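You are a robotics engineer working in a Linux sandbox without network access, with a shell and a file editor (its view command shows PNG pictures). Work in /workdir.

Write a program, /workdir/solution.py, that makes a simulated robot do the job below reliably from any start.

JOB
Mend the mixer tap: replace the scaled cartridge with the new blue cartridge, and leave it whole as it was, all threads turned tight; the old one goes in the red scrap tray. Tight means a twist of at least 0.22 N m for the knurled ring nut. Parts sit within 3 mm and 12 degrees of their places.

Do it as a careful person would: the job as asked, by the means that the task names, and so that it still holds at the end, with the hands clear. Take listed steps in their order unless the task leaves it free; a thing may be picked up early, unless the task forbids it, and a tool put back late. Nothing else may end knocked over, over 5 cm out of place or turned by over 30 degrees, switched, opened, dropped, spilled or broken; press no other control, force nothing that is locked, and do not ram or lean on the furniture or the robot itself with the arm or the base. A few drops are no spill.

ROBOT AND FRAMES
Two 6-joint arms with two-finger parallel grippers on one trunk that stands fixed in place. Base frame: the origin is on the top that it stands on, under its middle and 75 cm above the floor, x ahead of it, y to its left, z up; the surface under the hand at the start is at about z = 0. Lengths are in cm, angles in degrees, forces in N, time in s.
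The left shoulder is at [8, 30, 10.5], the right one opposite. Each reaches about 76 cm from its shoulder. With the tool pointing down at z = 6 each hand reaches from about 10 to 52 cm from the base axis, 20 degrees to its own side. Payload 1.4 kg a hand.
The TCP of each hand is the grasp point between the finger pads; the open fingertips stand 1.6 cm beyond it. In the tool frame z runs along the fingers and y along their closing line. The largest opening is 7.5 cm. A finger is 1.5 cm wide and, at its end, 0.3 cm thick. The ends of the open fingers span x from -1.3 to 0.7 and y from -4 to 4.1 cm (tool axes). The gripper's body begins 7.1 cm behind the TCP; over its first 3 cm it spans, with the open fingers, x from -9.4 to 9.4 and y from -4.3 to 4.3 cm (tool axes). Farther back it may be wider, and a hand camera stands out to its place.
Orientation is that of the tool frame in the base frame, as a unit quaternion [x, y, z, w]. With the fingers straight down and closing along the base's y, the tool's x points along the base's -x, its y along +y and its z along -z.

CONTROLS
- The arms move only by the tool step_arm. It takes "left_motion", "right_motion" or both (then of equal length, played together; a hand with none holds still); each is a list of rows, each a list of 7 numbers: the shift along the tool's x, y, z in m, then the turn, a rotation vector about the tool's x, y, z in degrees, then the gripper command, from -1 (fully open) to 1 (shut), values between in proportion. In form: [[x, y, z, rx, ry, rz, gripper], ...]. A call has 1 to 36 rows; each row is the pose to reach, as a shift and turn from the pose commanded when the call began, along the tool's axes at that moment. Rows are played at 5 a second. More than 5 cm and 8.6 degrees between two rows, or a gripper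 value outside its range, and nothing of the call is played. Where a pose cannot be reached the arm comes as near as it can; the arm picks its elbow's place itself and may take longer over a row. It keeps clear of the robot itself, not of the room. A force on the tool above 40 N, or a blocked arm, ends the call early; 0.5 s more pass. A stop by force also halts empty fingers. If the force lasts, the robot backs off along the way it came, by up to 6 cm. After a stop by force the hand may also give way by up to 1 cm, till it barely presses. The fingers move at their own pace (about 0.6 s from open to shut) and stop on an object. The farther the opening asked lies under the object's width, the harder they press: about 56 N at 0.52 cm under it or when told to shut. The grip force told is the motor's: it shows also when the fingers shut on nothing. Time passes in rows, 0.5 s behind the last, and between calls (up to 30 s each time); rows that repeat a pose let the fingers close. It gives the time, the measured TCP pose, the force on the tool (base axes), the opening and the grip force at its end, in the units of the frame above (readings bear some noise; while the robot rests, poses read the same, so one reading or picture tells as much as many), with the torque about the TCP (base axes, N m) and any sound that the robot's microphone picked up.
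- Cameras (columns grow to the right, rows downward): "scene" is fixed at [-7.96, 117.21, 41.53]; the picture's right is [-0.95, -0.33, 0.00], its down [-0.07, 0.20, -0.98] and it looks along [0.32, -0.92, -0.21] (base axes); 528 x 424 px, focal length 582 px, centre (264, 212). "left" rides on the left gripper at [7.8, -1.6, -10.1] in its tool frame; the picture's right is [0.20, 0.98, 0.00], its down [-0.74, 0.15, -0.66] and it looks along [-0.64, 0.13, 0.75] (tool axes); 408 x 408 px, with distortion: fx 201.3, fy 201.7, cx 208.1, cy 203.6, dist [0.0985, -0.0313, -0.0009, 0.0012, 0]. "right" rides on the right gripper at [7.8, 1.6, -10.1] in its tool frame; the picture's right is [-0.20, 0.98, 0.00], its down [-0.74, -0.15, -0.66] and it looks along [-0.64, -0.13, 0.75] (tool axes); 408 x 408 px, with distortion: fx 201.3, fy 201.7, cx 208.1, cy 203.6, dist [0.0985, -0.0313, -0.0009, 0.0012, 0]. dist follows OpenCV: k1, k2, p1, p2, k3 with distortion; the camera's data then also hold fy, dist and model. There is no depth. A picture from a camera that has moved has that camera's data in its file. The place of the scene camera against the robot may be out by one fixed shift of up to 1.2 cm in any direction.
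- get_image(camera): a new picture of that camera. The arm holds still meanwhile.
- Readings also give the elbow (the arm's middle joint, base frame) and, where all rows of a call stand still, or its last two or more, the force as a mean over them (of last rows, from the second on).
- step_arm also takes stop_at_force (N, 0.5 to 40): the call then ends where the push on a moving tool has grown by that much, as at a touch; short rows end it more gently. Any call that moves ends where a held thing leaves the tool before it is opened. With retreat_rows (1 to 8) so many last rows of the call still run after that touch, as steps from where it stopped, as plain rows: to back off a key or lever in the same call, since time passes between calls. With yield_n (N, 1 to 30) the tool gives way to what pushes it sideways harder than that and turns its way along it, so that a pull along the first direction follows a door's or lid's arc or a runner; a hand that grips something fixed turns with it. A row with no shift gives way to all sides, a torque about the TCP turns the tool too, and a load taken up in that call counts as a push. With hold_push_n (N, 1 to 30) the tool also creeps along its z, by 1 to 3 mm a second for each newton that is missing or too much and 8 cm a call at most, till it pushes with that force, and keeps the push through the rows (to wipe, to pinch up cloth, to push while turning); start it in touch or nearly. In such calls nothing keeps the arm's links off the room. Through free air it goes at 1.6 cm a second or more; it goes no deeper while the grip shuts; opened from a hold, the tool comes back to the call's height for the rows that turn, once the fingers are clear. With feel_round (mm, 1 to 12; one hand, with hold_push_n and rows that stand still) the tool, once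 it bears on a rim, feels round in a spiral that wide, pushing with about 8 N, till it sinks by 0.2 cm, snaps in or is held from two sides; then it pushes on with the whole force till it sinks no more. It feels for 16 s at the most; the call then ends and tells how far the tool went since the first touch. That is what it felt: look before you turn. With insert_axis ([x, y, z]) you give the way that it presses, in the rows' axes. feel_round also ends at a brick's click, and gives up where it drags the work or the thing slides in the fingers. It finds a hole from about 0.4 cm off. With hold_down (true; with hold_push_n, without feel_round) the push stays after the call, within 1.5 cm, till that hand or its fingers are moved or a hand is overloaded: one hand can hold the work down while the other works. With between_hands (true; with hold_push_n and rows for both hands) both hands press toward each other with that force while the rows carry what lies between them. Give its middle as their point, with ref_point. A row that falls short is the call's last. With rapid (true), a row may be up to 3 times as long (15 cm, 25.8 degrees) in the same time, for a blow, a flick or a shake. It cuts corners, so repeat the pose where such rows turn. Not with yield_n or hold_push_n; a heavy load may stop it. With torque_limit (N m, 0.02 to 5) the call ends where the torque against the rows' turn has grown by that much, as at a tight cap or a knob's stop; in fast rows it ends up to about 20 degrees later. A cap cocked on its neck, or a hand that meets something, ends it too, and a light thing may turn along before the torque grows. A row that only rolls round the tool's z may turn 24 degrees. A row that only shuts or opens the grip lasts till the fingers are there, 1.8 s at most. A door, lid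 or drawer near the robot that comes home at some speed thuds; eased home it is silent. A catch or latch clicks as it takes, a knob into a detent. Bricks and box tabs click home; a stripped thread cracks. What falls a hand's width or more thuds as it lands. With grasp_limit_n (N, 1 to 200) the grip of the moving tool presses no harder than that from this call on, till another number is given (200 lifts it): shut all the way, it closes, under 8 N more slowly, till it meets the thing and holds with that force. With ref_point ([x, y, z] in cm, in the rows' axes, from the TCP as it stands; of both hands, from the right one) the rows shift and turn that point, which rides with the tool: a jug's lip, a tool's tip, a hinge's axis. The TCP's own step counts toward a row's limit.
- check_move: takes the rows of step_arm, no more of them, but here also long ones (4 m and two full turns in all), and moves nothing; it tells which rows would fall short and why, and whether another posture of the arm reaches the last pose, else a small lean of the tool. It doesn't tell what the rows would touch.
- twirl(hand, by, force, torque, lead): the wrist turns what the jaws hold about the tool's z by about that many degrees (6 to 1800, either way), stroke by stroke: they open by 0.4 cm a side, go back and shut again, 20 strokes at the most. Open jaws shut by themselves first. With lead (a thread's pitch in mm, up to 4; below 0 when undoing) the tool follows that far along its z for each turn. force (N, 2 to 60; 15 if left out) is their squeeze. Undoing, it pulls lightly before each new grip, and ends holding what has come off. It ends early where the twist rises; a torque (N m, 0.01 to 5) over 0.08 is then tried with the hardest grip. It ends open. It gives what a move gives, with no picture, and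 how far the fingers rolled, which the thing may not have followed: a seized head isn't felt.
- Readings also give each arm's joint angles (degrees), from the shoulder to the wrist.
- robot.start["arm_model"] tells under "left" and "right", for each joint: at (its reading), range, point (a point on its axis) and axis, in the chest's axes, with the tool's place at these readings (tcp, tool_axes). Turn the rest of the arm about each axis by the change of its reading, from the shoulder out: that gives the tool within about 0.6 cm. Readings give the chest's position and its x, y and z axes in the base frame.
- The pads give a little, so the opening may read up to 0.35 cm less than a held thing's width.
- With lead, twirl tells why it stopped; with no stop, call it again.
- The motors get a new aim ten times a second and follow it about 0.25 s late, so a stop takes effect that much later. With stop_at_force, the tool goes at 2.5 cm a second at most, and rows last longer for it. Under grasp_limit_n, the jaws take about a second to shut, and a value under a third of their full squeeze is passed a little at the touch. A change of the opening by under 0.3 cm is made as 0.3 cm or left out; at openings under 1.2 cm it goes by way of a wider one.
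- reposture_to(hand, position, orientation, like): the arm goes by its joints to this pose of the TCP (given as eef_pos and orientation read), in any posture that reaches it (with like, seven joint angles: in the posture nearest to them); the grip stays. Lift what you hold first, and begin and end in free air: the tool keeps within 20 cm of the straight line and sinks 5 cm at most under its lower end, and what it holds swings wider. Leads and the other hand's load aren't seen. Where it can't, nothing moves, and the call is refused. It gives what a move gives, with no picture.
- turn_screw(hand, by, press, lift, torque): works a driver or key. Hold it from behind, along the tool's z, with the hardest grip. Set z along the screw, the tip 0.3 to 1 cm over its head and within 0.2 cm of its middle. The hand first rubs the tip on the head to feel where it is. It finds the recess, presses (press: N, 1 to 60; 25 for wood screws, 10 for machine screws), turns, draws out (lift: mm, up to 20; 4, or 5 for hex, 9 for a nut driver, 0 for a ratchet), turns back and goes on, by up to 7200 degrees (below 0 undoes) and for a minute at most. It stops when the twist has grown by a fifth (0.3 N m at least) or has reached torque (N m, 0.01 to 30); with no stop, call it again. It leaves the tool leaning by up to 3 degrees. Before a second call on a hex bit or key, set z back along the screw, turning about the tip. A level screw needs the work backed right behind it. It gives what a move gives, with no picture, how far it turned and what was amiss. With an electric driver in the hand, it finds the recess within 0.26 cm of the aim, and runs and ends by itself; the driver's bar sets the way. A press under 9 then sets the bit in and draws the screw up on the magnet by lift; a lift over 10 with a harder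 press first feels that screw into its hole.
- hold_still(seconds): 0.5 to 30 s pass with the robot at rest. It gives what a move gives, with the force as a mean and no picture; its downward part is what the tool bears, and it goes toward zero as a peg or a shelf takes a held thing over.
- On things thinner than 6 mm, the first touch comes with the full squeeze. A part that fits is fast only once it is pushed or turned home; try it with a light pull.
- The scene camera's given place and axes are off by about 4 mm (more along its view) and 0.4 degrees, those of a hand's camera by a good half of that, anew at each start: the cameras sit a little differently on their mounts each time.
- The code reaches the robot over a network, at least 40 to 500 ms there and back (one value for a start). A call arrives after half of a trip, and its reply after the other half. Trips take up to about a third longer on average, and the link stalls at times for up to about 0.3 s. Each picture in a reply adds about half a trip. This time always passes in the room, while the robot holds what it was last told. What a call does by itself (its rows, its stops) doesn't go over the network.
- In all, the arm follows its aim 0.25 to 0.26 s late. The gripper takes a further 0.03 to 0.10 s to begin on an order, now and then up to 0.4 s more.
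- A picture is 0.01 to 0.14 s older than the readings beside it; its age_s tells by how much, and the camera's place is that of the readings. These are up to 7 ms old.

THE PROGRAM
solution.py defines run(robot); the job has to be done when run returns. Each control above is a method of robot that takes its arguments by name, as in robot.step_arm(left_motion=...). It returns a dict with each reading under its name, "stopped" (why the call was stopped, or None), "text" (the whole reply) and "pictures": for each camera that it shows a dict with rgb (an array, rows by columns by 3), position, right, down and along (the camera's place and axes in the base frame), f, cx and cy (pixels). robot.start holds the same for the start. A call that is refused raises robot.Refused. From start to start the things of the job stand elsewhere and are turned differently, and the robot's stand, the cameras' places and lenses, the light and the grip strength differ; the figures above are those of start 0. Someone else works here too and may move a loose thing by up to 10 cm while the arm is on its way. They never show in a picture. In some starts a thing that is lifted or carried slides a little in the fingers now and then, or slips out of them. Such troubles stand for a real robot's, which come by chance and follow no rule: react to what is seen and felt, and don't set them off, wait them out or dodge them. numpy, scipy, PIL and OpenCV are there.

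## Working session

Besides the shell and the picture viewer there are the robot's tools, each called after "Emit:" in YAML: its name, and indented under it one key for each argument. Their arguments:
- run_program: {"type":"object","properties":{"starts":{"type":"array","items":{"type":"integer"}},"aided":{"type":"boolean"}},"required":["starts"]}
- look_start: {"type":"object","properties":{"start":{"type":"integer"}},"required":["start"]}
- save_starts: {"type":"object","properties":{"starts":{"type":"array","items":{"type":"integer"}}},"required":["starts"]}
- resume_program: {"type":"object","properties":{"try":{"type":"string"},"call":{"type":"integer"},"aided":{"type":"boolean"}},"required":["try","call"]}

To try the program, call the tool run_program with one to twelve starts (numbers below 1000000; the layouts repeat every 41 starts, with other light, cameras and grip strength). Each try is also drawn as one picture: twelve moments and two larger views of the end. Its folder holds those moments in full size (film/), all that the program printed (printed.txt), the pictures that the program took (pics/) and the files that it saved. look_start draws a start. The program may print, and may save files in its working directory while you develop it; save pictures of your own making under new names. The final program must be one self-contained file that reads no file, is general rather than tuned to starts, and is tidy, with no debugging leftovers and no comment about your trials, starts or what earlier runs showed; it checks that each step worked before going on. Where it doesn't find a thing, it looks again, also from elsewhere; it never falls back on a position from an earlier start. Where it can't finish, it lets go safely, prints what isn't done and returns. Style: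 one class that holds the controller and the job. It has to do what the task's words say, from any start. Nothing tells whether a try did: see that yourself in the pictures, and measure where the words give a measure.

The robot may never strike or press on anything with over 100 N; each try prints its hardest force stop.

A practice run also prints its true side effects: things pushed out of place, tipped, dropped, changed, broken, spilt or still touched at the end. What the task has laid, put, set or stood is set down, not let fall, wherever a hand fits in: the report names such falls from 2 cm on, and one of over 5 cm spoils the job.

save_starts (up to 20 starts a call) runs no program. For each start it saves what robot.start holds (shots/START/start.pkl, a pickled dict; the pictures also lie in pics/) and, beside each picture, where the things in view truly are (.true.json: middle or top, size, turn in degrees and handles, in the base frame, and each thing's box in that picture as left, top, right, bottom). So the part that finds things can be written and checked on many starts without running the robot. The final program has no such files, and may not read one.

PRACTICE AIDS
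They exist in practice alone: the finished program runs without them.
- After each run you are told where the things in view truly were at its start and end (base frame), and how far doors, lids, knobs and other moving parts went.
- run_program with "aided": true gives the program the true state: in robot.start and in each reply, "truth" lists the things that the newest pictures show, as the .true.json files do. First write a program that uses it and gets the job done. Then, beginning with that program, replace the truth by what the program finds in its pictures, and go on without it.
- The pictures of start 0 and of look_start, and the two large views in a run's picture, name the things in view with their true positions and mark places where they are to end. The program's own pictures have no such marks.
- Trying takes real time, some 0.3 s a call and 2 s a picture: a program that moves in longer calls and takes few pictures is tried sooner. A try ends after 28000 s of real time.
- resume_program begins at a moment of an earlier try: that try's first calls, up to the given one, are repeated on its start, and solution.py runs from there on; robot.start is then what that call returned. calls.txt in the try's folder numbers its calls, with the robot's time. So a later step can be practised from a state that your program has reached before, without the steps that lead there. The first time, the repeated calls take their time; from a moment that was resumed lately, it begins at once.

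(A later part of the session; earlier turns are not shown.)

```bash
cd /workdir && sed -n 420,830p src/job.py
```

```text
                arm.offset, arm.table, arm.places['plate'] = state[:6], state[8], upright(state[6:9], state[9])
                note('calib', state, np.percentile(np.abs(misfit(state)), [85, 100]), fit.support)  #DBG
            if stance:
                pic = self.view(arm.places['plate'][:3, 3], *stance)
                fit = match(pic, self.fitted, arm.places['plate'], (1, 1, 1, 2, 2, 4), WAIST, search=22,
                            reaches=(7, 5, 3, 2, 1.5, 1.5))
                show(pic, self.fitted, fit)  #DBG
        if len(views) < 5 or np.percentile(np.abs(misfit(state)), 85) > 4:
            raise RuntimeError('the views of the tap do not agree')
        arm.calibrated = True

    def track(self, slab, pic):
        """Updates the place of the tap, the board or the tray from a picture. Tells if it is still there."""
        guess = at_height(levelled(self.arm.places[slab]), self.arm.table)
        for search in (6, 25):
            fit = match(pic, self.stack_of(slab), guess, (0.6, 0.6, 0.2, 0.2, 0.2, 2), WAIST, self.in_hand(pic), search)
            if fit.support > 0.55:
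                break
        note('track', slab, step_of(inv(guess @ WAIST) @ fit.pose @ WAIST), 'support', fit.support, fit.count)  #DBG
        show(pic, self.stack_of(slab), fit, self.in_hand(pic))  #DBG
        if fit.support > 0.45:
            self.arm.places[slab] = fit.pose
        return fit.support > 0.45

    def tap_in(self, pic):
        """The tap's pose by this picture; if it has gone, it is searched for and the step fails."""
        if not self.track('plate', pic):
            self.find_flat('plate')
            raise RuntimeError('the tap has moved')
        return self.arm.places['plate']

    def looks_like(self, name, pic, pose):
        """Whether the colour at this pose is that of the part."""
        radius, height, low, high = {'new cartridge': (0.9, 2.7, -3, -0.15), 'old cartridge': (0.9, 2.7, 0.1, 0.7),
                                     'collar': (1.12, 0.8, 0.6, 3), 'nut': (1.5, 1.3, 0.1, 0.7)}.get(name, (1.3, 2.2, -0.3, 0.13))
        theta = np.radians(np.arange(0, 360, 15))
        points = carry(pose, np.c_[radius * np.cos(theta), radius * np.sin(theta), height + 0 * theta])
        points = points[visible(pic, points)]
        note('  tint', name, np.median(tint(pic, points), 1) if len(points) else None)  #DBG
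        return len(points) > 3 and low < np.median(tint(pic, points)[1]) < high

    def spot_part(self, name, pic):
        """The pose of a loose part that is still about where it was, or None."""
        ground, rest = footing(name, self.loose[name])
        guess, spread = ground @ rest, (1, 1, 0.12, 0.4, 0.4, 4)
        if name in self.astray and slant_of(name, self.loose[name]) > 6:
            guess, spread = self.loose[name], (1, 1, 0.12, 1, 1, 4)
        fit = match_part(name, pic, shape_of(name, guess), guess, spread, inv(rest) @ frame(UP), self.on_tap(), 14)
        note('spot', name, fit.pose[:3, 3], yaw_of(fit.pose), 'tilt', tilt_of(fit.pose), 'moved', fit.pose[:3, 3] - guess[:3, 3], 'support', fit.support, fit.count)  #DBG
        show(pic, shape_of(name, guess), fit, self.on_tap())  #DBG
        return by_key(name, pic, fit.pose) if fit.support > 0.5 and self.looks_like(name, pic, fit.pose) else None

    def beyond(self, slab, points):
        """How far points lie outside the outline of the board, the plate or the tray."""
        if slab not in self.arm.places:
            return np.full(np.shape(points)[:-1], np.inf)
        local = carry(inv(levelled(self.arm.places[slab])), points)[..., :2] + [0, 1.5 * (slab == 'plate')]
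        return (np.abs(local) - np.array(SLABS[slab][0]) / 2).max(-1)

    def ground_at(self, points):
        """The height of the surface under points."""
        on_slab = np.minimum(self.beyond('board', points), self.beyond('plate', points)) < 0
        return self.arm.table + BOARD_TOP * on_slab + TRAY_FLOOR * (self.beyond('tray', points) < 0)

    def can_work_at(self, place):
        """Whether the hand gets to a place without meeting the robot or the leaflet."""
        x, y, base = *place[:2], self.arm.base
        return (6.5 < np.hypot(x - base[0], y - base[1]) < 53 and np.hypot(x - base[0], y + base[1]) > 22 and np.hypot(x, y) > 11
                and x < LEAFLET + 1 and y > WALL + 6 and (x > 8 or y > 42))

    def fits_near(self, name, pic, place, reach, *slants):
        """Fits of a part with its middle within reach of a place, for each way that it can rest, the best first."""
        others, place = self.on_tap(), np.r_[place[:2], self.ground_at(place)]
        search, fits = int(1.2 * reach * pic.focal[0] / norm(pic.pose[:3, 3] - place)), []
        for rest in rests_of(name):
            stack, middle = shape_of(name.replace('new', 'old'), rest), middle_of(name, rest)
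            centre, found = inv(rest) @ frame(middle), []
            for yaw in range(0, 360, 8) if name == 'lever' or attitude(rest) == 'lying' else (0,):
                guess = upright(place, yaw) @ frame(middle * [-1, -1, 0]) @ rest
                points, tangents = seen_edges(pic, stack, guess)
                found.append((best_shift(pic, *pixels_and_normals(pic, guess, points[::2], tangents[::2]), search)[1]
                              if len(points) > 30 else -1, guess))
            for _, guess in sorted(found, key=lambda each: -each[0])[:2]:
                pose = match(pic, stack, guess, (3, 3, 0.1, 0.5, 0.5, 5), centre, others, search).pose
                on_edge = above(pose, self.arm.table + BOARD_TOP / 2 - place[2])
                for guess in [pose] + [on_edge @ centre @ tilt @ inv(centre) for tilt in tilts(*slants)[1:]]:
                    fits.append(match(pic, stack, guess, (1, 1, 0.3, 2, 2, 5), centre, others, 2 if guess is pose else 6))
        return sorted(fits, key=lambda each: -each.score)

    def fits_on_tap(self, name, pic):
        """Fits of a part that has fallen back onto the tap, level or askew, the best first."""
        spec, centre = PARTS[name], frame(UP * PARTS[name].height / 2)
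        guesses = [raised(self.arm.places['plate'], height) @ centre @ tilt @ inv(centre)
                   for height in np.arange(spec.seat, spec.entry + 0.1, 0.75) for tilt in tilts(16, 34)]
        return sorted((match(pic, {name: 0.0}, guess, (0.4, 0.4, 0.3, 4, 4, 5), centre, self.on_tap(), 10)
                       for guess in guesses), key=lambda each: -each.score)

    def tap_score(self, pic, *hiding):
        """How well a picture bears out those edges of the tap that no (name, pose) pair hides."""
        return match(pic, self.fitted, self.arm.places['plate'], (0.6, 0.6, 0.2, 0.2, 0.2, 2), WAIST, hiding, 6).score

    def recognise(self, name, pics, place):
        """The score and the pose of a part near a place that all these pictures bear out best."""
        centre, best = frame(middle_of(name, np.eye(4))), (35.0, None, [])
        on_tap = norm(place[:2] - self.arm.places['plate'][:2, 3]) < 1
        slants = () if self.is_roomy(name, place) else (12, 24, 38)
        for first in pics:
            guesses = self.fits_on_tap(name, first) if on_tap else self.fits_near(name, first, place, 2.0, *slants)
            for pose in (each.pose for rank, each in enumerate(guesses) if rank < 4 or slant_of(name, each.pose) < 5):
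                stack = {name: 0.0} if on_tap else shape_of(name.replace('new', 'old'), pose)
                pose, fits = match_all(pics, stack, pose, centre, self.on_tap())
                views = [(pic, fit) for pic, fit in zip(pics, fits) if fit.support > 0.5 and self.looks_like(name, pic, fit.pose)]
                score = sum(fit.score for fit in fits) - min(slant_of(name, pose), 10)
                score += 20 * (name == 'collar' and attitude(pose) == 'standing')
                if on_tap and score > best[0]:
                    score -= max(sum(self.tap_score(pic) - self.tap_score(pic, (name, pose)) for pic in pics), 0)
                note('  hypothesis', middle_of(name, pose), 'tilt', tilt_of(pose), 'yaw', yaw_of(pose), [f's{each.support:.2f} e{each.score:.0f}' for each in fits], score, len(views))  #DBG
                if len(views) > 1 and score > best[0]:
                    best = score, pose, sorted(views, key=lambda each: -each[1].score)
        score, pose, views = best
        if views: note('examined', name, middle_of(name, pose), 'tilt', tilt_of(pose), 'yaw', yaw_of(pose), 'score', score)  #DBG
        if views: show(views[0][0], shape_of(name, pose), views[0][1], self.on_tap())  #DBG
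        if views and name == 'new cartridge' and attitude(pose) == 'standing':
            yaws = [yaw for yaw in (key_turn(pic, fit.pose) for pic, fit in views) if yaw is not None]
            pose = raised(pose, 0, yaws[0] if yaws else 180 - self.turned_away(pose))
        return score, pose

    def turned_away(self, pose):
        """By how much a part's key or handle is turned away from the arm's base."""
        return wrap(yaw_of(pose) + 90 - bearing_of(pose[:3, 3] - self.arm.base))

    def likely_places(self, name):
        """Looks over the table and yields places where a part may be, the clear ones at once and the doubtful ones last."""
        arm, last, tap = self.arm, self.loose[name][:3, 3], self.arm.places['plate'][:3, 3]
        spots = [carry(upright(arm.base, -np.sign(arm.base[1]) * bearing), [reach, 0, 0]) for reach, bearings in (
            (14, (60, 0, -60)), (25, (70, 40, 5, -30, -65, -100)), (39, (60, 35, 5, -25, -55))) for bearing in bearings]
        hints = [(25.0 if norm((last - tap)[:2]) < 12 else 20.0, tap)]
        for spot in [last] + sorted(filter(self.can_work_at, spots), key=lambda each: norm(each - last)):
            pic = self.view(spot, 19.0 if norm(spot - arm.base) > 18 else 12.5, 3.0)
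            for place in list(filter(self.can_work_at, odd_spots(pic, arm.table + 1.8, self.on_tap(), 20)))[:20]:
                fit = self.fits_near(name, pic, place, 3.5 if name == 'lever' else 2.5)[0]
                if fit.score > 7 and fit.support > 0.45 and self.looks_like(name, pic, fit.pose):
                    hints.append((fit.score + 8 * (norm(fit.pose[:2, 3] - last[:2]) < 6), middle_of(name, fit.pose)))
            hints.sort(key=lambda each: -each[0])
            note('search', name, spot, [(place, round(score)) for score, place in hints[:4]])  #DBG
            show(pic, {}, None, self.on_tap())  #DBG
            while hints and hints[0][0] > 21:
                yield hints.pop(0)[1]
        yield from (place for _, place in hints[:16])

    def find_part(self, name):
        """Searches for a part that is not where it was, looking at each likely place from three sides."""
        tap, score, pose = self.arm.places['plate'], 0.0, None
        tried = [(middle_of(other, at), 1.0) for other, at in self.loose.items() if other != name and other not in self.astray]
        for place in filter(self.can_work_at, self.likely_places(name)):
            if any(norm((place - other)[:2]) < gap for other, gap in tried):
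                continue
            tried.append((place, 2.0))
            height = 18.0 if norm(place[:2] - tap[:2, 3]) < 18 else 12.5
            pics = [self.view(place, height, 3.0, azimuth) for azimuth in (0, 70, -70)]
            for pic in pics: show(pic, {name: 0.0}, SimpleNamespace(pose=upright(place), support=-1.0), self.on_tap())  #DBG
            score, pose = max((score, pose), self.recognise(name, pics, place), key=lambda each: each[0])
            if score > 48:
                break
        if pose is None:
            raise LookupError(f'the {name} was not found')
        self.astray.discard(name)
        local = inv(tap) @ pose
        if norm(carry(local, UP)[:2]) < 0.4 and tilt_of(local) < 13:
            self.fitted[name] = max(local[2, 3], PARTS[name].seat)
            del self.loose[name]
            raise RuntimeError(f'the {name} has fallen onto the tap')
        self.loose[name] = pose
        if (tilt_of(pose) > 6 or self.beyond('board', pose[:3, 3]) > -PARTS[name].radius
                or PARTS[name].keyed and abs(self.turned_away(pose)) > 100):
            self.astray.add(name)

    def pose_of(self, name):
        return raised(self.arm.places['plate'], self.fitted[name]) if name in self.fitted else self.loose[name]

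    def sight(self, name):
        """Looks at a part that is to be gripped; if it has gone, it is searched for and the step fails."""
        pic = self.picture()
        if name in self.fitted:
            self.tap_in(pic)
        else:
            pose = self.spot_part(name, pic)
            if pose is None or norm(step_of(inv(self.loose[name]) @ pose)[3:]) > 25:
                self.find_part(name)
                raise RuntimeError(f'the {name} has moved')
            self.loose[name] = pose
        return self.pose_of(name)

    def check_held(self, pic):
        """Measures how the held part sits between the fingers."""
        name, pads = self.holding, inv(self.held) @ frame(UP * 0.8)
        stack = {name: 0.0} if attitude(self.held_rest) == 'standing' else shape_of(name, self.held_rest)
        fit = match_part(name, pic, stack, pic.tool @ self.held, (0.12, 0.05, 0.12, 0.6, 1.5, 2), pads, self.on_tap(), 5)
        if fit.support < 0.7:
            slid = [match(pic, stack, pic.tool @ frame(UP * slide, turn([0, tip, 0])) @ self.held, (0.4, 0.08, 0.4, 1.5, 8, 8),
                          pads, self.on_tap(), 10, (5, 3, 2, 1.5)) for slide in (0, 0.5, 1.0, 1.5) for tip in (-12, 0, 12)]
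            fit = max([fit] + slid, key=lambda each: each.support + 0.12 * (each is fit))
        note('held', name, step_of(inv(pic.tool @ self.held @ pads) @ fit.pose @ pads), 'support', fit.support, fit.count)  #DBG
        show(pic, stack, fit, self.on_tap())  #DBG
        if fit.support > 0.42:
            self.held = inv(pic.tool) @ by_key(name, pic, fit.pose)
        return fit.support > 0.42

    def has_slid(self):
        """Whether the held part has moved so far in the fingers that it needs a new grip."""
        gripped = UP * (PARTS[self.holding].hold - 0.8)
        return (norm(carry(self.held, gripped) - carry(self.first_held, gripped)) > 0.6
                or tilt_of(inv(self.first_held) @ self.held) > (6 if self.holding == 'nut' else 10))

    def clutter(self, name):
        """Points within the things on the table, but for this part."""
        table = self.arm.table
        grid = np.stack(np.meshgrid(np.arange(-8, 58, 0.6), np.arange(-45, 72, 0.6), np.arange(0.9, 15) + table), -1).reshape(-1, 3)
        x, y, z = (grid - UP * table).T
        solid = (self.ground_at(grid) > grid[:, 2]) | (np.abs(self.beyond('tray', grid) + 0.3) < 0.45) & (z < 2.2)
        solid |= (np.abs(x - LEAFLET - 0.73 * z) < 0.4) & (np.abs(y - self.arm.places['plate'][1, 3]) < 30)
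        solid |= (np.hypot(x, y) < 7) | (np.hypot(x - 6, np.abs(y) - 30) < 4.5)
        for other, pose in self.on_tap() + [each for each in self.loose.items() if each[0] != name]:
            solid |= inside(SHAPES[other], carry(inv(pose), grid), 0.15)
        return grid[solid]

    # Gripping and setting down

    def effort(self, pose, rise, grip):
        """How awkward it is to hold a part by this grip from a pose up to rise above it."""
        joints = [self.joints_for(raised(pose, height) @ grip, 3.5) for height in (rise, 0)]
        return np.inf if joints[0] is None or joints[1] is None else abs(joints[0][5]) / 15

    def best_grip(self, name, source, rise, target=None, target_rise=0.0):
        """The grip that leans least and lets a part go up from source and down to target. Gives its cost too."""
        azimuths = np.array([60, 75, 90, 105, 120, 270] if name == 'lever' else range(0, 360, 15))
        best, clutter = (np.inf, None), self.clutter(name) if name in self.loose else np.zeros((0, 3))
        clutter = clutter[clutter[:, 2] > source[2, 3] + 0.4]
        for lean in (0,) if name == 'nut' else range(0, 42, 3):
            if lean >= best[0]:
                break
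            grips = [grip_on(name, azimuth, lean) for azimuth in azimuths]
            costs = lean + np.array([self.effort(source, rise, grip) + crowding(clutter, source @ grip, PARTS[name].width + 2.2)
                                     for grip in grips])
            if target is not None:
                later = np.array([self.effort(target, target_rise, grip) for grip in grips])
                costs += later if PARTS[name].keyed else later.min()
            if PARTS[name].keyed:
                costs += np.abs(wrap(azimuths - 90)) / 8
            if costs.min() < best[0]:
                best = costs.min(), grips[costs.argmin()]
        return best

    def best_turn(self, target, rise):
        """The target, turned about its axis as suits the arm that holds a part."""
        return min((raised(target, 0, yaw) for yaw in range(0, 360, 15)),
                   key=lambda pose: self.effort(pose, rise, self.held_rest @ inv(self.held)))

    def open(self, opening):
        self.holding = None
        self.arm.grip = max(-1.0, 1 - 2 * opening / 7.5)
        self.stay(3)

    def come_to(self, name, grip, opening):
        """Brings the fingers to a part, looking on the way."""
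        hover = max(3.5, 15.2 - self.fitted[name] - PARTS[name].hold + FINGERTIP) if name in self.fitted else 3.5
        self.travel(above(self.pose_of(name) @ grip, hover), opening)
        for _ in range(3):
            before = self.pose_of(name)
            pose = self.sight(name)
            if norm(pose[:2, 3] - before[:2, 3]) < 0.6:
                break
            self.glide(above(pose @ grip, hover))
        self.glide(above(pose @ grip, 2.0), pace=1.0)
        self.trim(above(pose @ grip, 2.0))
        self.settle(above(pose @ grip, 0.7), 0.15)
        goal = self.sight(name) @ grip
        if name in self.astray or attitude(pose) != 'standing':
            goal = above(goal, max(self.sink(above(goal, 0.1), 0.5, TOUCH, 0.0), 0))
        self.settle(goal, 0.11)

    def take_hold(self, name, slack=0.4):
        """Shuts the fingers, which must stop within slack of the part's width."""
        self.arm.grip = 1.0
        self.stay(6, grasp_limit_n=PARTS[name].squeeze)
        self.held_width = float(self.read('grip_width'))
        if abs(self.held_width - PARTS[name].width) > slack:
            self.open(PARTS[name].width + 2)
            raise RuntimeError(f'the fingers missed the {name}')
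        self.holding, self.held = name, inv(self.tool()) @ self.pose_of(name)
        self.held[1, 3] -= carry(self.held, UP * (PARTS[name].hold - 0.8))[1]
        self.first_held, self.held_rest = self.held, footing(name, self.pose_of(name))[1]

    def grasp(self, name, grip):
        if grip is None:
            raise RuntimeError(f'the {name} is out of reach')
        note('GRASP', name, step_of(grip @ frame(axes=DOWN)))  #DBG
        self.come_to(name, grip, PARTS[name].width + 2.2)
        self.take_hold(name)

    def lose_hold(self):
        name, self.holding = self.holding, None
        if name not in self.fitted:
            self.loose[name] = at_height(levelled(self.tool()), self.arm.table)
            self.astray.add(name)
        raise RuntimeError(f'the {name} slipped out of the fingers')

    def push(self):
        """How hard the tool presses down, beyond the joints' friction."""
        return self.read('contact_force')[2] - self.arm.drag

    def sink(self, goal, free, limit, lowest=-0.9):
        """Lowers the tool toward goal till it presses with limit or a part snaps in. Gives its height above goal.

        More than free above goal it should meet nothing; there it is steered onto the line that leads down to goal.
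        """
        height, step, drags = self.aimed()[2, 3] - goal[2, 3], 0.3, []
        self.heard.clear()
        while True:
            height -= step
            stopped = self.glide(above(goal, height))
            *aside, actual = (self.tool() - goal)[:3, 3]
            step = 0.3 if self.push() < 12 else 0.15
            note('  sink', height, actual, np.array(aside))  #DBG
            if actual > free and actual - height < 0.5:
                drags.append(self.read('contact_force')[2])
                self.arm.drag = np.clip(np.median(drags), 0, 8)
                self.trim(above(goal, height), 0.7)
                if actual < free + 0.45 and norm(aside) > 0.08 and len(drags) < 9:
                    step = 0.06
            elif self.push() > limit and actual - height > 0.1 or self.read('contact_force')[2] > 33:
                return actual
            if stopped or 'snap' in self.heard or actual < lowest or height < actual - 2.5:
                return actual

    def unload(self):
        """Takes the push off the tool where it has got to."""
        self.glide(at_height(self.aimed(), self.tool()[2, 3] + 0.05), pace=0.4)

    def let_go(self, rise=3.5):
        self.open(PARTS[self.holding].width + 1.4)
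        self.glide(above(self.aimed(), rise), pace=1.0)

    def touch_down(self, target):
        """Lowers the held part from just above a pose till the ground bears it."""
        goal = target @ inv(self.held)
        self.settle(above(goal, 1.5), 0.2)
        if not -1.8 < self.sink(goal, 0.5, TOUCH, -1.8) < 1.0:
            raise RuntimeError(f'the {self.holding} does not come to rest where it should')
        self.unload()
        self.loose[self.holding] = self.tool() @ self.held

    def set_down(self, ground):
        """Sets the held part down on a frame on the ground, the way up that it was gripped."""
        self.travel(above(ground @ self.held_rest @ inv(self.held), 2.6))
        self.check_held(self.picture())
        self.touch_down(ground @ self.held_rest)
        self.let_go()

    def pick_up(self, name, grip):
        self.grasp(name, grip)
        del self.loose[name]
        self.glide(above(self.aimed(), 2.0), pace=0.5)
        self.check_held(self.picture())

    def free_spot(self):
        """A pose on the board for the held part, away from the other parts and from the tap."""
        name, arm = self.holding, self.arm
        pic = self.view(arm.places['board'][:3, 3], 20.0, 3.0)
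        if not self.track('board', pic):
            pic = self.find_flat('board')[0]
        board = at_height(levelled(arm.places['board']), arm.table + BOARD_TOP)
        taken = [(arm.places['plate'][:2, 3], 15.0), (carry(arm.places['plate'], [0, -9, 0])[:2], 10.0), (arm.base[:2], 18.0)]
        for other, pose in self.loose.items():
            if other != name:
                taken.append((pose[:2, 3], 10.0 if 'cartridge' in other else 7.0))
                taken += [(carry(pose, [0, -6, 0])[:2], 6.0)] * (other == 'lever')
        for spot in odd_spots(pic, board[2, 3] + 1, self.in_hand(pic), 42):
            in_view = visible(pic, spot + [corner for corner, _ in square(1.5, 0)], others=self.in_hand(pic)).all()
            if in_view and self.beyond('board', spot) < -1.8 and all(norm(spot[:2] - point) > 4 for point, _ in taken):
                note('unknown thing at', spot)  #DBG
                taken.append((spot[:2], 7.0))
        options, grip = [], inv(self.held)
        for x in np.arange(-7.5, 7.6, 1):
            for y in np.arange(-8.5, 8.6, 1):
                place = carry(board, [x, y, 0])
                for aside in (0, 45, -45, 90, -90):
                    pose = upright(place, bearing_of(place - arm.base) + aside - azimuth_of(grip))
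                    ends = [place, carry(pose, [0, -6, 0])] if name == 'lever' else [place]
                    room = min(norm(end[:2] - point) - gap + 5 * k for k, end in enumerate(ends) for point, gap in taken)
                    cost = abs(norm((place - arm.base)[:2]) - 27) / 6 - norm([x, y]) / 4 - min(room, 0.5) * 10 + abs(aside) / 5
                    cost += max(abs(self.turned_away(pose)) - 30, 0) * PARTS[name].keyed
                    options.append((cost, pose, [grip]))
        return self.clearest(name, options, PARTS[name].width + 1.4)[0]

    # Fallen parts

    def clearest(self, name, options, opening):
        """Of several (cost, ground frame, tool poses in it), the one that best keeps clear of the things on the table."""
        clutter, best = self.clutter(name), (np.inf, None, None)
        for cost, ground, tools in sorted(options, key=lambda each: each[0]):
            for tool in tools:
                if cost < best[0]:
                    cost += crowding(clutter[clutter[:, 2] > ground[2, 3] + 0.4], ground @ tool, opening)
                if cost < best[0]:
                    cost += self.effort(ground, 3.5, tool)
            if cost < best[0]:
                best = cost, ground, tools
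        if best[1] is None:
            raise LookupError(f'the {name} is out of reach')
        note('clearest', best[0], best[1][:3, 3], yaw_of(best[1]), step_of(best[2][0] @ frame(axes=DOWN)))  #DBG
```

```bash
cd /workdir && sed -n 830,1250p src/job.py
```

```text
        note('clearest', best[0], best[1][:3, 3], yaw_of(best[1]), step_of(best[2][0] @ frame(axes=DOWN)))  #DBG
        return best[1:]

    def gather(self, name):
        """Picks a part up from wherever it has fallen, as it lies, by a grip that has not failed before."""
        pose, options = self.loose[name], []
        ground, rest = footing(name, pose)
        if slant_of(name, pose) > 8:
            ground = pose @ inv(rest)
        azimuths = (0, 180) if attitude(rest) == 'lying' else range(0, 360, 15)
        if name == 'lever':
            azimuths = [bearing_of(rest[:3, 1]) + side + aside for side in (0, 180) for aside in (0, -12, 12, -24, 24)]
        for tool in (pinch(pad_height(name, rest), azimuth, lean) for azimuth in azimuths for lean in range(-36, 37, 6)):
            at = ground @ tool
            cost = (360 - tilt_of(tool) - tilt_of(at)) / 2 + 60 * abs(at[2, 1])
            cost += 60 * sum(norm(step_of(inv(at) @ other) * [10, 10, 10, 1, 1, 1]) < 25 for other in self.tried_grips)
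            options.append((cost, ground, [tool]))
        self.tried_grips.append(ground @ self.clearest(name, options, PARTS[name].width + 2.2)[1][0])
        self.pick_up(name, inv(pose) @ self.tried_grips[-1])
        self.tried_grips.clear()

    def is_roomy(self, name, place, reach=4.5):
        """Whether the ground within reach of a place is level, and clear of the tap and the other parts."""
        around = place + [corner for corner, _ in square(reach, 0)]
        others = [middle_of(other, pose) for other, pose in self.loose.items() if other != name]
        return (np.ptp(self.ground_at(around)) == 0 and self.beyond('plate', place) > reach
                and all(norm((place - other)[:2]) > reach + 2.5 for other in others))

    def free_lane(self, later_tools=()):
        """A frame on level ground for the held part, with room for the hand now and in later poses."""
        arm, options = self.arm, []
        tools = [*later_tools, self.held_rest @ inv(self.held)]
        for reach in range(18, 37, 3):
            for bearing in range(-72, 110, 6):
                place = carry(upright(arm.base, bearing), [reach, 0, 0])
                on_table = place[0] > 2 and place[1] < arm.places['board'][1, 3] + 24
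                if on_table and self.can_work_at(place) and self.is_roomy(self.holding, place):
                    cost = abs(reach - 27) / 2 + 4 * (self.beyond('board', place) > 0)
                    options += [(cost, upright(place + UP * self.ground_at(place), bearing + aside), tools)
                                for aside in (45, 60, 72, -45, -60, -72)]
        return self.clearest(self.holding, options, PARTS[self.holding].width + 2.2)[0]

    def carry_clear(self, name):
        """Takes a part that leans or has no room by its middle, and leaves it to settle on level ground."""
        spec, pose = PARTS[name], self.loose[name]
        ground = upright(carry(pose, UP * spec.height / 2) - UP * spec.radius, bearing_of(pose[:3, 1 if name == 'lever' else 2]))
        options = [(abs(lean) + abs(aside), ground, [pinch(spec.radius, side + aside, lean)])
                   for side in (0, 180) for aside in (0, -15, 15) for lean in range(-24, 25, 12)]
        goal = ground @ self.clearest(name, options, spec.width + 2.6)[1][0]
        self.travel(above(goal, 4.5), spec.width + 2.6)
        self.settle(above(goal, max(self.sink(goal, 1.5, TOUCH, 0.0), 0)), 0.2)
        self.take_hold(name, slack=spec.width - 0.6)
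        self.held_rest = inv(ground) @ self.loose.pop(name)
        self.glide(above(self.aimed(), 2.0), pace=0.5)
        self.set_down(self.free_lane())

    def turn_up(self, name):
        """Lays the held part down, grips it with the hand leaning one way, and sets it down with the hand leaning the other.

        That stands a cartridge up, and puts an inverted part on its edge.
        """
        if not PARTS[name].keyed:
            self.held = raised(self.held, 0, -azimuth_of(self.held_rest @ inv(self.held)))
        self.set_down(self.free_lane(turning_grips(name, self.held_rest)))
        pose = self.sight(name)
        ground, rest = footing(name, pose)
        before, after = turning_grips(name, rest)
        self.grasp(name, inv(pose) @ ground @ before)
        self.glide(above(self.aimed(), 5.0), pace=0.5)
        self.glide(above(ground @ after, 2.6))
        self.picture()  #DBG
        self.touch_down(ground @ after @ self.held)
        self.picture()  #DBG
        self.let_go()

    def push_over(self, name):
        """Rolls a part that stands on its edge onto its underside with the tips of the shut fingers."""
        spec, ground = PARTS[name], footing(name, self.loose[name])[0]
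        pivot, spoke = np.array([0.9 - spec.hold, 0, 0]), np.array([spec.height, 0, 1.45 * spec.radius])
        tips = [pivot + spoke + [1.5, 0, 0]] + [pivot + turn([0, -angle, 0]) @ spoke + UP * angle / 150 for angle in range(0, 76, 15)]
        options = [(lean + min(azimuth % 180, -azimuth % 180) / 10, ground, [frame(tip) @ pinch(0.56, azimuth, lean) for tip in tips])
                   for azimuth in range(0, 360, 30) for lean in range(0, 31, 10)]
        start, *path = (ground @ tool for tool in self.clearest(name, options, 0.0)[1])
        self.travel(above(start, 2.5), opening=0.0)
        self.settle(start, 0.15)
        self.play([self.leaned(tool) for tool in path], pace=0.25)
        self.glide(above(path[-1], 3.5), pace=1.0)

    def put_by(self, name):
        """Stands a part that is off the tap on the board, whichever way it has fallen."""
        for _ in range(10):
            if not self.holding:
                self.find_part(name)
                pose = self.loose[name]
                if name not in self.astray:
                    return
                if 'cartridge' in name or tilt_of(pose) < 28 or pose[2, 3] > 7:
                    self.gather(name)
                elif slant_of(name, pose) > 10 or not self.is_roomy(name, pose[:3, 3], 3.0):
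                    self.carry_clear(name)
                elif attitude(pose) == 'lying':
                    self.push_over(name)
                else:
                    self.gather(name)
            elif tilt_of(self.held_rest) < 1:
                self.set_down(self.free_spot())
                self.astray.discard(name)
                if name != 'new cartridge' and abs(self.turned_away(self.sight(name))) * PARTS[name].keyed < 100:
                    return
            else:
                self.turn_up(name)
        raise RuntimeError(f'the {name} cannot be stood up')

    # Work on the tap

    def draw_off(self, name):
        """Pulls the held part up until it is clear of the tap."""
        spec, start = PARTS[name], self.aimed()
        rise = spec.seat + spec.guided - (inv(self.arm.places['plate']) @ start @ self.held)[2, 3]
        if self.glide(above(start, rise), pace=0.25) or self.tool()[2, 3] < start[2, 3] + rise - 1.0:
            raise RuntimeError(f'the {name} does not come off')
        del self.fitted[name]
        self.glide(above(start, rise + max(spec.entry + 1.5 - spec.seat - spec.guided, 0)), pace=0.6)
        pic = self.picture()
        self.check_held(pic)
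        self.track('plate', pic)

    def strokes(self):
        """The grips on the nut at the two ends of a turning stroke, as azimuths on the tap."""
        tap = self.arm.places['plate']
        middle = bearing_of(tap[:3, 3] - self.arm.base) - yaw_of(tap)
        return middle - 84, middle + 84

    def round_nut(self, start, end, lift):
        """Moves the tool about the nut from one azimuth to another."""
        nut = raised(self.pose_of('nut'), lift)
        self.play([self.leaned(nut @ grip_on('nut', azimuth)) for azimuth in np.linspace(start, end, int(abs(end - start) / 15) + 2)[1:]])

    def wind(self, start, end, lift):
        """Turns the gripped nut in steps till it resists. Gives the twist that it bore over three steps, in N m."""
        way, now, twists, borne = np.sign(end - start), start, [0.0] * 3, 0.0
        while abs(end - now) > 0.5 and borne < 0.5:
            step = way * min(14 if twists[-1] < 0.18 else 3, abs(end - now))
            self.fitted['nut'] += step * PITCH / 360
            self.round_nut(now, now + step, lift)
            now += step
            self.twists.append(-way * self.read('torque')[2])
            twists.append(self.twists[-1] - np.median(self.twists))
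            borne = max(borne, twists[-1] if twists[-1] > 0.85 else min(twists[-3:]))
            drift = norm(self.tool()[:2, 3] - self.aimed()[:2, 3])
            note('  step', round(now - start), round(twists[-1], 2), drift)  #DBG
            if drift > 0.9:
                break
        if twists[-1] > 0.18:
            self.round_nut(now, now - way * twists[-1] * 7, lift)
        return borne

    def regrip_nut(self, azimuth):
        tap = self.arm.places['plate']
        middle = np.mean(self.strokes())
        self.open(PARTS['nut'].width + 1.8)
        self.round_nut(middle + wrap(azimuth_of(inv(tap) @ self.aimed()) - middle), azimuth, 0.2)
        self.fitted['nut'] = PARTS['nut'].seat + np.clip(self.seat_gap('nut'), 0, 0.6)
        self.settle(self.pose_of('nut') @ grip_on('nut', azimuth), 0.12)
        self.take_hold('nut')

    def nut_is_free(self):
        """Pulls lightly on the nut and tells if it follows."""
        start, before = self.aimed(), self.tool()[2, 3]
        for pull in np.arange(0.2, 2.0, 0.2):
            self.glide(above(start, pull))
            risen, force = self.tool()[2, 3] - before, -self.read('contact_force')[2] - 1.5 * self.arm.drag
            note('  pull', pull, risen, self.read('contact_force'))  #DBG
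            if force > 8:
                break
            if risen > 0.6:
                return True
        self.glide(start)
        return False

    def unscrew(self):
        low, high = self.strokes()
        self.grasp('nut', grip_on('nut', low))
        for _ in range(14):
            self.wind(low, high, 0.12)
            if self.nut_is_free():
                self.held = inv(self.tool()) @ raised(self.pose_of('nut'), self.tool()[2, 3] - (self.pose_of('nut') @ grip_on('nut', 0))[2, 3])
                return
            self.regrip_nut(low)
        raise RuntimeError('the nut does not come off')

    def take_off(self, name):
        if name == 'nut':
            self.unscrew()
        else:
            self.grasp(name, self.best_grip(name, self.pose_of(name), PARTS[name].guided)[1])
        self.draw_off(name)

    def remove(self, name):
        if name in self.fitted:
            self.take_off(name)
        self.put_by(name)

    def scrap_cost(self, hand):
        """The cheapest way for this hand to take the old cartridge from the tap to the tray: cost, grip and place."""
        self.arm = self.arms[hand]
        places = {**self.arms['right'].places, **self.arms['left'].places, **self.arm.places}
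        tray = at_height(levelled(places['tray']), self.arm.table + TRAY_FLOOR)
        outward = tray[:3, 3] - self.arm.base
        tray[:3, 3] -= outward * [1, 1, 0] / norm(outward) * np.clip(norm(outward) - 40, 0, 2.5)
        tray[1, 3] += np.clip(WALL + 14 - tray[1, 3], 0, 2.5)
        source = raised(places['plate'], PARTS['old cartridge'].seat)
        return (*self.best_grip('old cartridge', source, PARTS['old cartridge'].guided, tray, 3.0), tray)

    def use_hand(self, hand):
        if self.arm.hand != hand:
            self.rest()
            self.arm = self.arms[hand]
        if not self.arm.calibrated:
            self.calibrate()

    def choose_scrap_hand(self):
        arm, costs = self.arm, {hand: self.scrap_cost(hand)[0] for hand in ('right', 'left')}
        note('scrap costs', costs)  #DBG
        self.arm = arm
        self.use_hand('right' if costs['left'] > max(20, costs['right']) else 'left')

    def scrap(self):
        name = 'old cartridge'
        self.use_hand(self.arm.hand)
        if name in self.fitted:
            self.find_flat('tray')
            self.grasp(name, self.scrap_cost(self.arm.hand)[1])
            self.draw_off(name)
        if not self.holding:
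            try:
                self.find_part(name)
                self.gather(name)
            except LookupError:
                self.use_hand('right' if self.arm.hand == 'left' else 'left')
                raise
        self.find_flat('tray')
        self.set_down(self.best_turn(self.scrap_cost(self.arm.hand)[2], 3.0))
        self.sight(name)
        self.find_flat('tray')
        if self.beyond('tray', middle_of(name, self.loose[name])) > -1.5:
            raise RuntimeError(f'the {name} is not in the tray')

    def aim(self, yaw, height):
        """Holds the part over the tap's axis at this height and looks at both. Gives the pose of its seat."""
        for _ in range(4):
            self.settle(raised(self.arm.places['plate'], height, yaw) @ inv(self.held), 0.15)
            pic = self.picture()
            if not self.check_held(pic) or self.has_slid():
                raise RuntimeError(f'the {self.holding} does not sit right in the fingers')
            tap = self.tap_in(pic)
            error = step_of(inv(raised(tap, height, yaw)) @ pic.tool @ self.held)
            note('aim', error)  #DBG
            if norm(error[:2]) < 0.25 and abs(error[5]) < 2:
                break
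        return raised(tap, PARTS[self.holding].seat, yaw)

    def put_on(self, name):
        """Lowers the held part onto the tap till it is past every rim. Gives the tool's pose with the part seated.

        Where the part lands on a rim, it is lifted and tried again a little aside, along a spiral.
        """
        spec, tap = PARTS[name], self.arm.places['plate']
        yaw = 0.0 if spec.keyed else yaw_of(inv(tap) @ self.best_turn(raised(tap, spec.seat), spec.guided))
        if name == 'nut':
            yaw = self.strokes()[1] - azimuth_of(inv(self.held))
        self.travel(raised(tap, spec.entry + 1.9, yaw) @ inv(self.held))
        pic = self.picture()
        self.check_held(pic)
        self.tap_in(pic)
        for count in range(12):
            seat = self.aim(yaw, spec.seat + spec.rim + 1.6)
            aside = carry(upright([0, 0, 0], 137.5 * count), [0.08 * np.sqrt(count), 0, 0])
            goal = seat @ frame(aside) @ inv(self.held)
            gap = self.sink(goal, spec.rim + 0.25, TOUCH)
            if name == 'new cartridge' and gap < spec.rim - 0.5:
                gap = self.sink(goal, np.inf, spec.push + count)
            note('landed', name, gap, aside)  #DBG
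            if gap < spec.past:
                return goal
            if name == 'new cartridge' and gap < 1.2:
                yaw = -yaw + 4 * (yaw <= 0)
        raise RuntimeError(f'the {name} does not go on')

    def height_on_tap(self, name, gaps):
        """How far a part on the tap stands above its seat by a picture, tried from these gaps, and how well it fits."""
        pic = self.picture()
        seat = raised(self.tap_in(pic), PARTS[name].seat)
        below = [each for each in self.on_tap() if each[0] != name]
        fit = max((match(pic, shape_of(name, seat), raised(seat, gap), (0.06, 0.06, 0.3, 1.5, 1.5, 5), frame(UP), below)
                   for gap in gaps), key=lambda each: each.support)
        note('seat gap', name, step_of(inv(seat) @ fit.pose), fit.support)  #DBG
        show(pic, shape_of(name, seat), fit, below)  #DBG
        return (inv(seat) @ fit.pose)[2, 3], fit.support

    def seat_gap(self, name):
        gap, support = self.height_on_tap(name, (0.0, 0.3, 0.6, 1.0, 1.5))
        if support < 0.45:
            raise RuntimeError(f'the {name} is not seen on the tap')
        return gap

    def press_home(self, name):
        """Presses on a part from above with the fingertips."""
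        spec = PARTS[name]
        lift = spec.height + FINGERTIP - spec.hold
        grip = above(self.best_grip(name, raised(self.pose_of(name), lift), 1.0)[1], lift)
        self.come_to(name, above(grip, 1.0), spec.press)
        self.sink(raised(self.arm.places['plate'], spec.seat) @ grip, 0.7, 28)
        self.glide(at_height(self.aimed(), 17.5), pace=1.0)
        self.open(spec.width + 1.4)

    def screw_on(self):
        low, high = self.strokes()
        self.fitted['nut'] = (inv(self.arm.places['plate']) @ self.tool())[2, 3] - PARTS['nut'].hold
        slips = 0
        for count in range(14):
            twist = self.wind(high, low, -0.1)
            note('stroke', count, twist)  #DBG
            slips += twist > 0.35
            if twist > 0.5 or slips == 3:
                return
            self.regrip_nut(high)
        raise RuntimeError('the nut does not get tight')

    def refit(self, name):
        spec = PARTS[name]
        self.use_hand('left')
        if name in self.fitted:
            self.take_off(name)
        if self.holding or name in self.astray or attitude(self.loose[name]) != 'standing':
            self.put_by(name)
        self.pick_up(name, self.best_grip(name, self.loose[name], 3.5, raised(self.arm.places['plate'], spec.seat), spec.guided)[1])
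        goal = self.put_on(name)
        self.fitted[name] = spec.seat
        if name == 'nut':
            self.screw_on()
        else:
            if spec.snaps and 'snap' not in self.heard:
                self.sink(goal, np.inf, spec.push)
            self.unload()
        self.fitted[name] = spec.seat
        self.let_go(spec.entry + 2.5 - spec.seat)
        gap = self.seat_gap(name)
        if spec.press is not None and (gap > 0.2 or spec.snaps and 'snap' not in self.heard):
            self.press_home(name)
            gap = self.seat_gap(name)
        if gap > 0.28:
            self.fitted[name] += gap
            raise RuntimeError(f'the {name} is not in its seat')

    def look_round(self):
        self.arm = self.arms['right']
        self.find_flat('tray')
        self.use_hand('left')
        self.loose['new cartridge'] = self.find_flat('board')[1].pose
        self.find_part('new cartridge')

    def back_off(self):
        """Lets go of a part that is still on the tap, and takes the hand up."""
        if self.holding in self.fitted:
            self.glide(self.tool())
            self.open(PARTS[self.holding].width + 1.4)
        self.glide(self.overhead(self.aimed()), pace=0.6)

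    def give_up(self):
        """Sets down what the hand holds, where there is room or else straight below, and takes the hand away."""
        with suppress(*self.troubles):
            self.back_off()
        for find_room in (self.free_spot, self.free_lane):
            with suppress(*self.troubles):
                if self.holding:
                    self.set_down(find_room())
        with suppress(*self.troubles):
            if self.holding:
                self.sink(at_height(self.aimed(), self.arm.table), np.inf, TOUCH, 0.0)
                self.unload()
                self.let_go()
        with suppress(*self.troubles):
            if not self.holding:
                self.rest()

    def attempt(self, step, *names):
        """Tries a step up to six times. Gives None if it worked, else the last trouble."""
        for count in range(6):
            try:
                if count:
                    self.back_off()
                return step(*names)
            except self.troubles as trouble:
                note('TROUBLE', trouble, [each.name for each in traceback.extract_tb(trouble.__traceback__)][1:])  #DBG
                last = trouble
        return last

    def steps(self):
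        covers = ('lever', 'collar', 'dome', 'nut')
        return ([('find the tap, the tray and the new cartridge', self.look_round)]
                + [(f'take the {name} off', self.remove, name) for name in covers]
                + [('get a hand to the old cartridge', self.choose_scrap_hand), ('put the old cartridge in the tray', self.scrap)]
                + [(f'fit the {name}', self.refit, name) for name in ('new cartridge', *covers[::-1])]
                + [('take the hand away', self.rest)])

    def work(self):
        steps = self.steps()
        for index, (_, step, *names) in enumerate(steps):
            if checkpoint(self, index, step, names): continue  #DBG
            trouble = self.attempt(step, *names)
            if trouble:
                self.give_up()
                print(f'Stopped: {trouble}. Not done: ' + '; '.join(words for words, *_ in steps[index:]) + '.')
                return
        print('The tap is mended, and the old cartridge is in the tray.')


def run(robot):
    TapRepair(robot).work()
```

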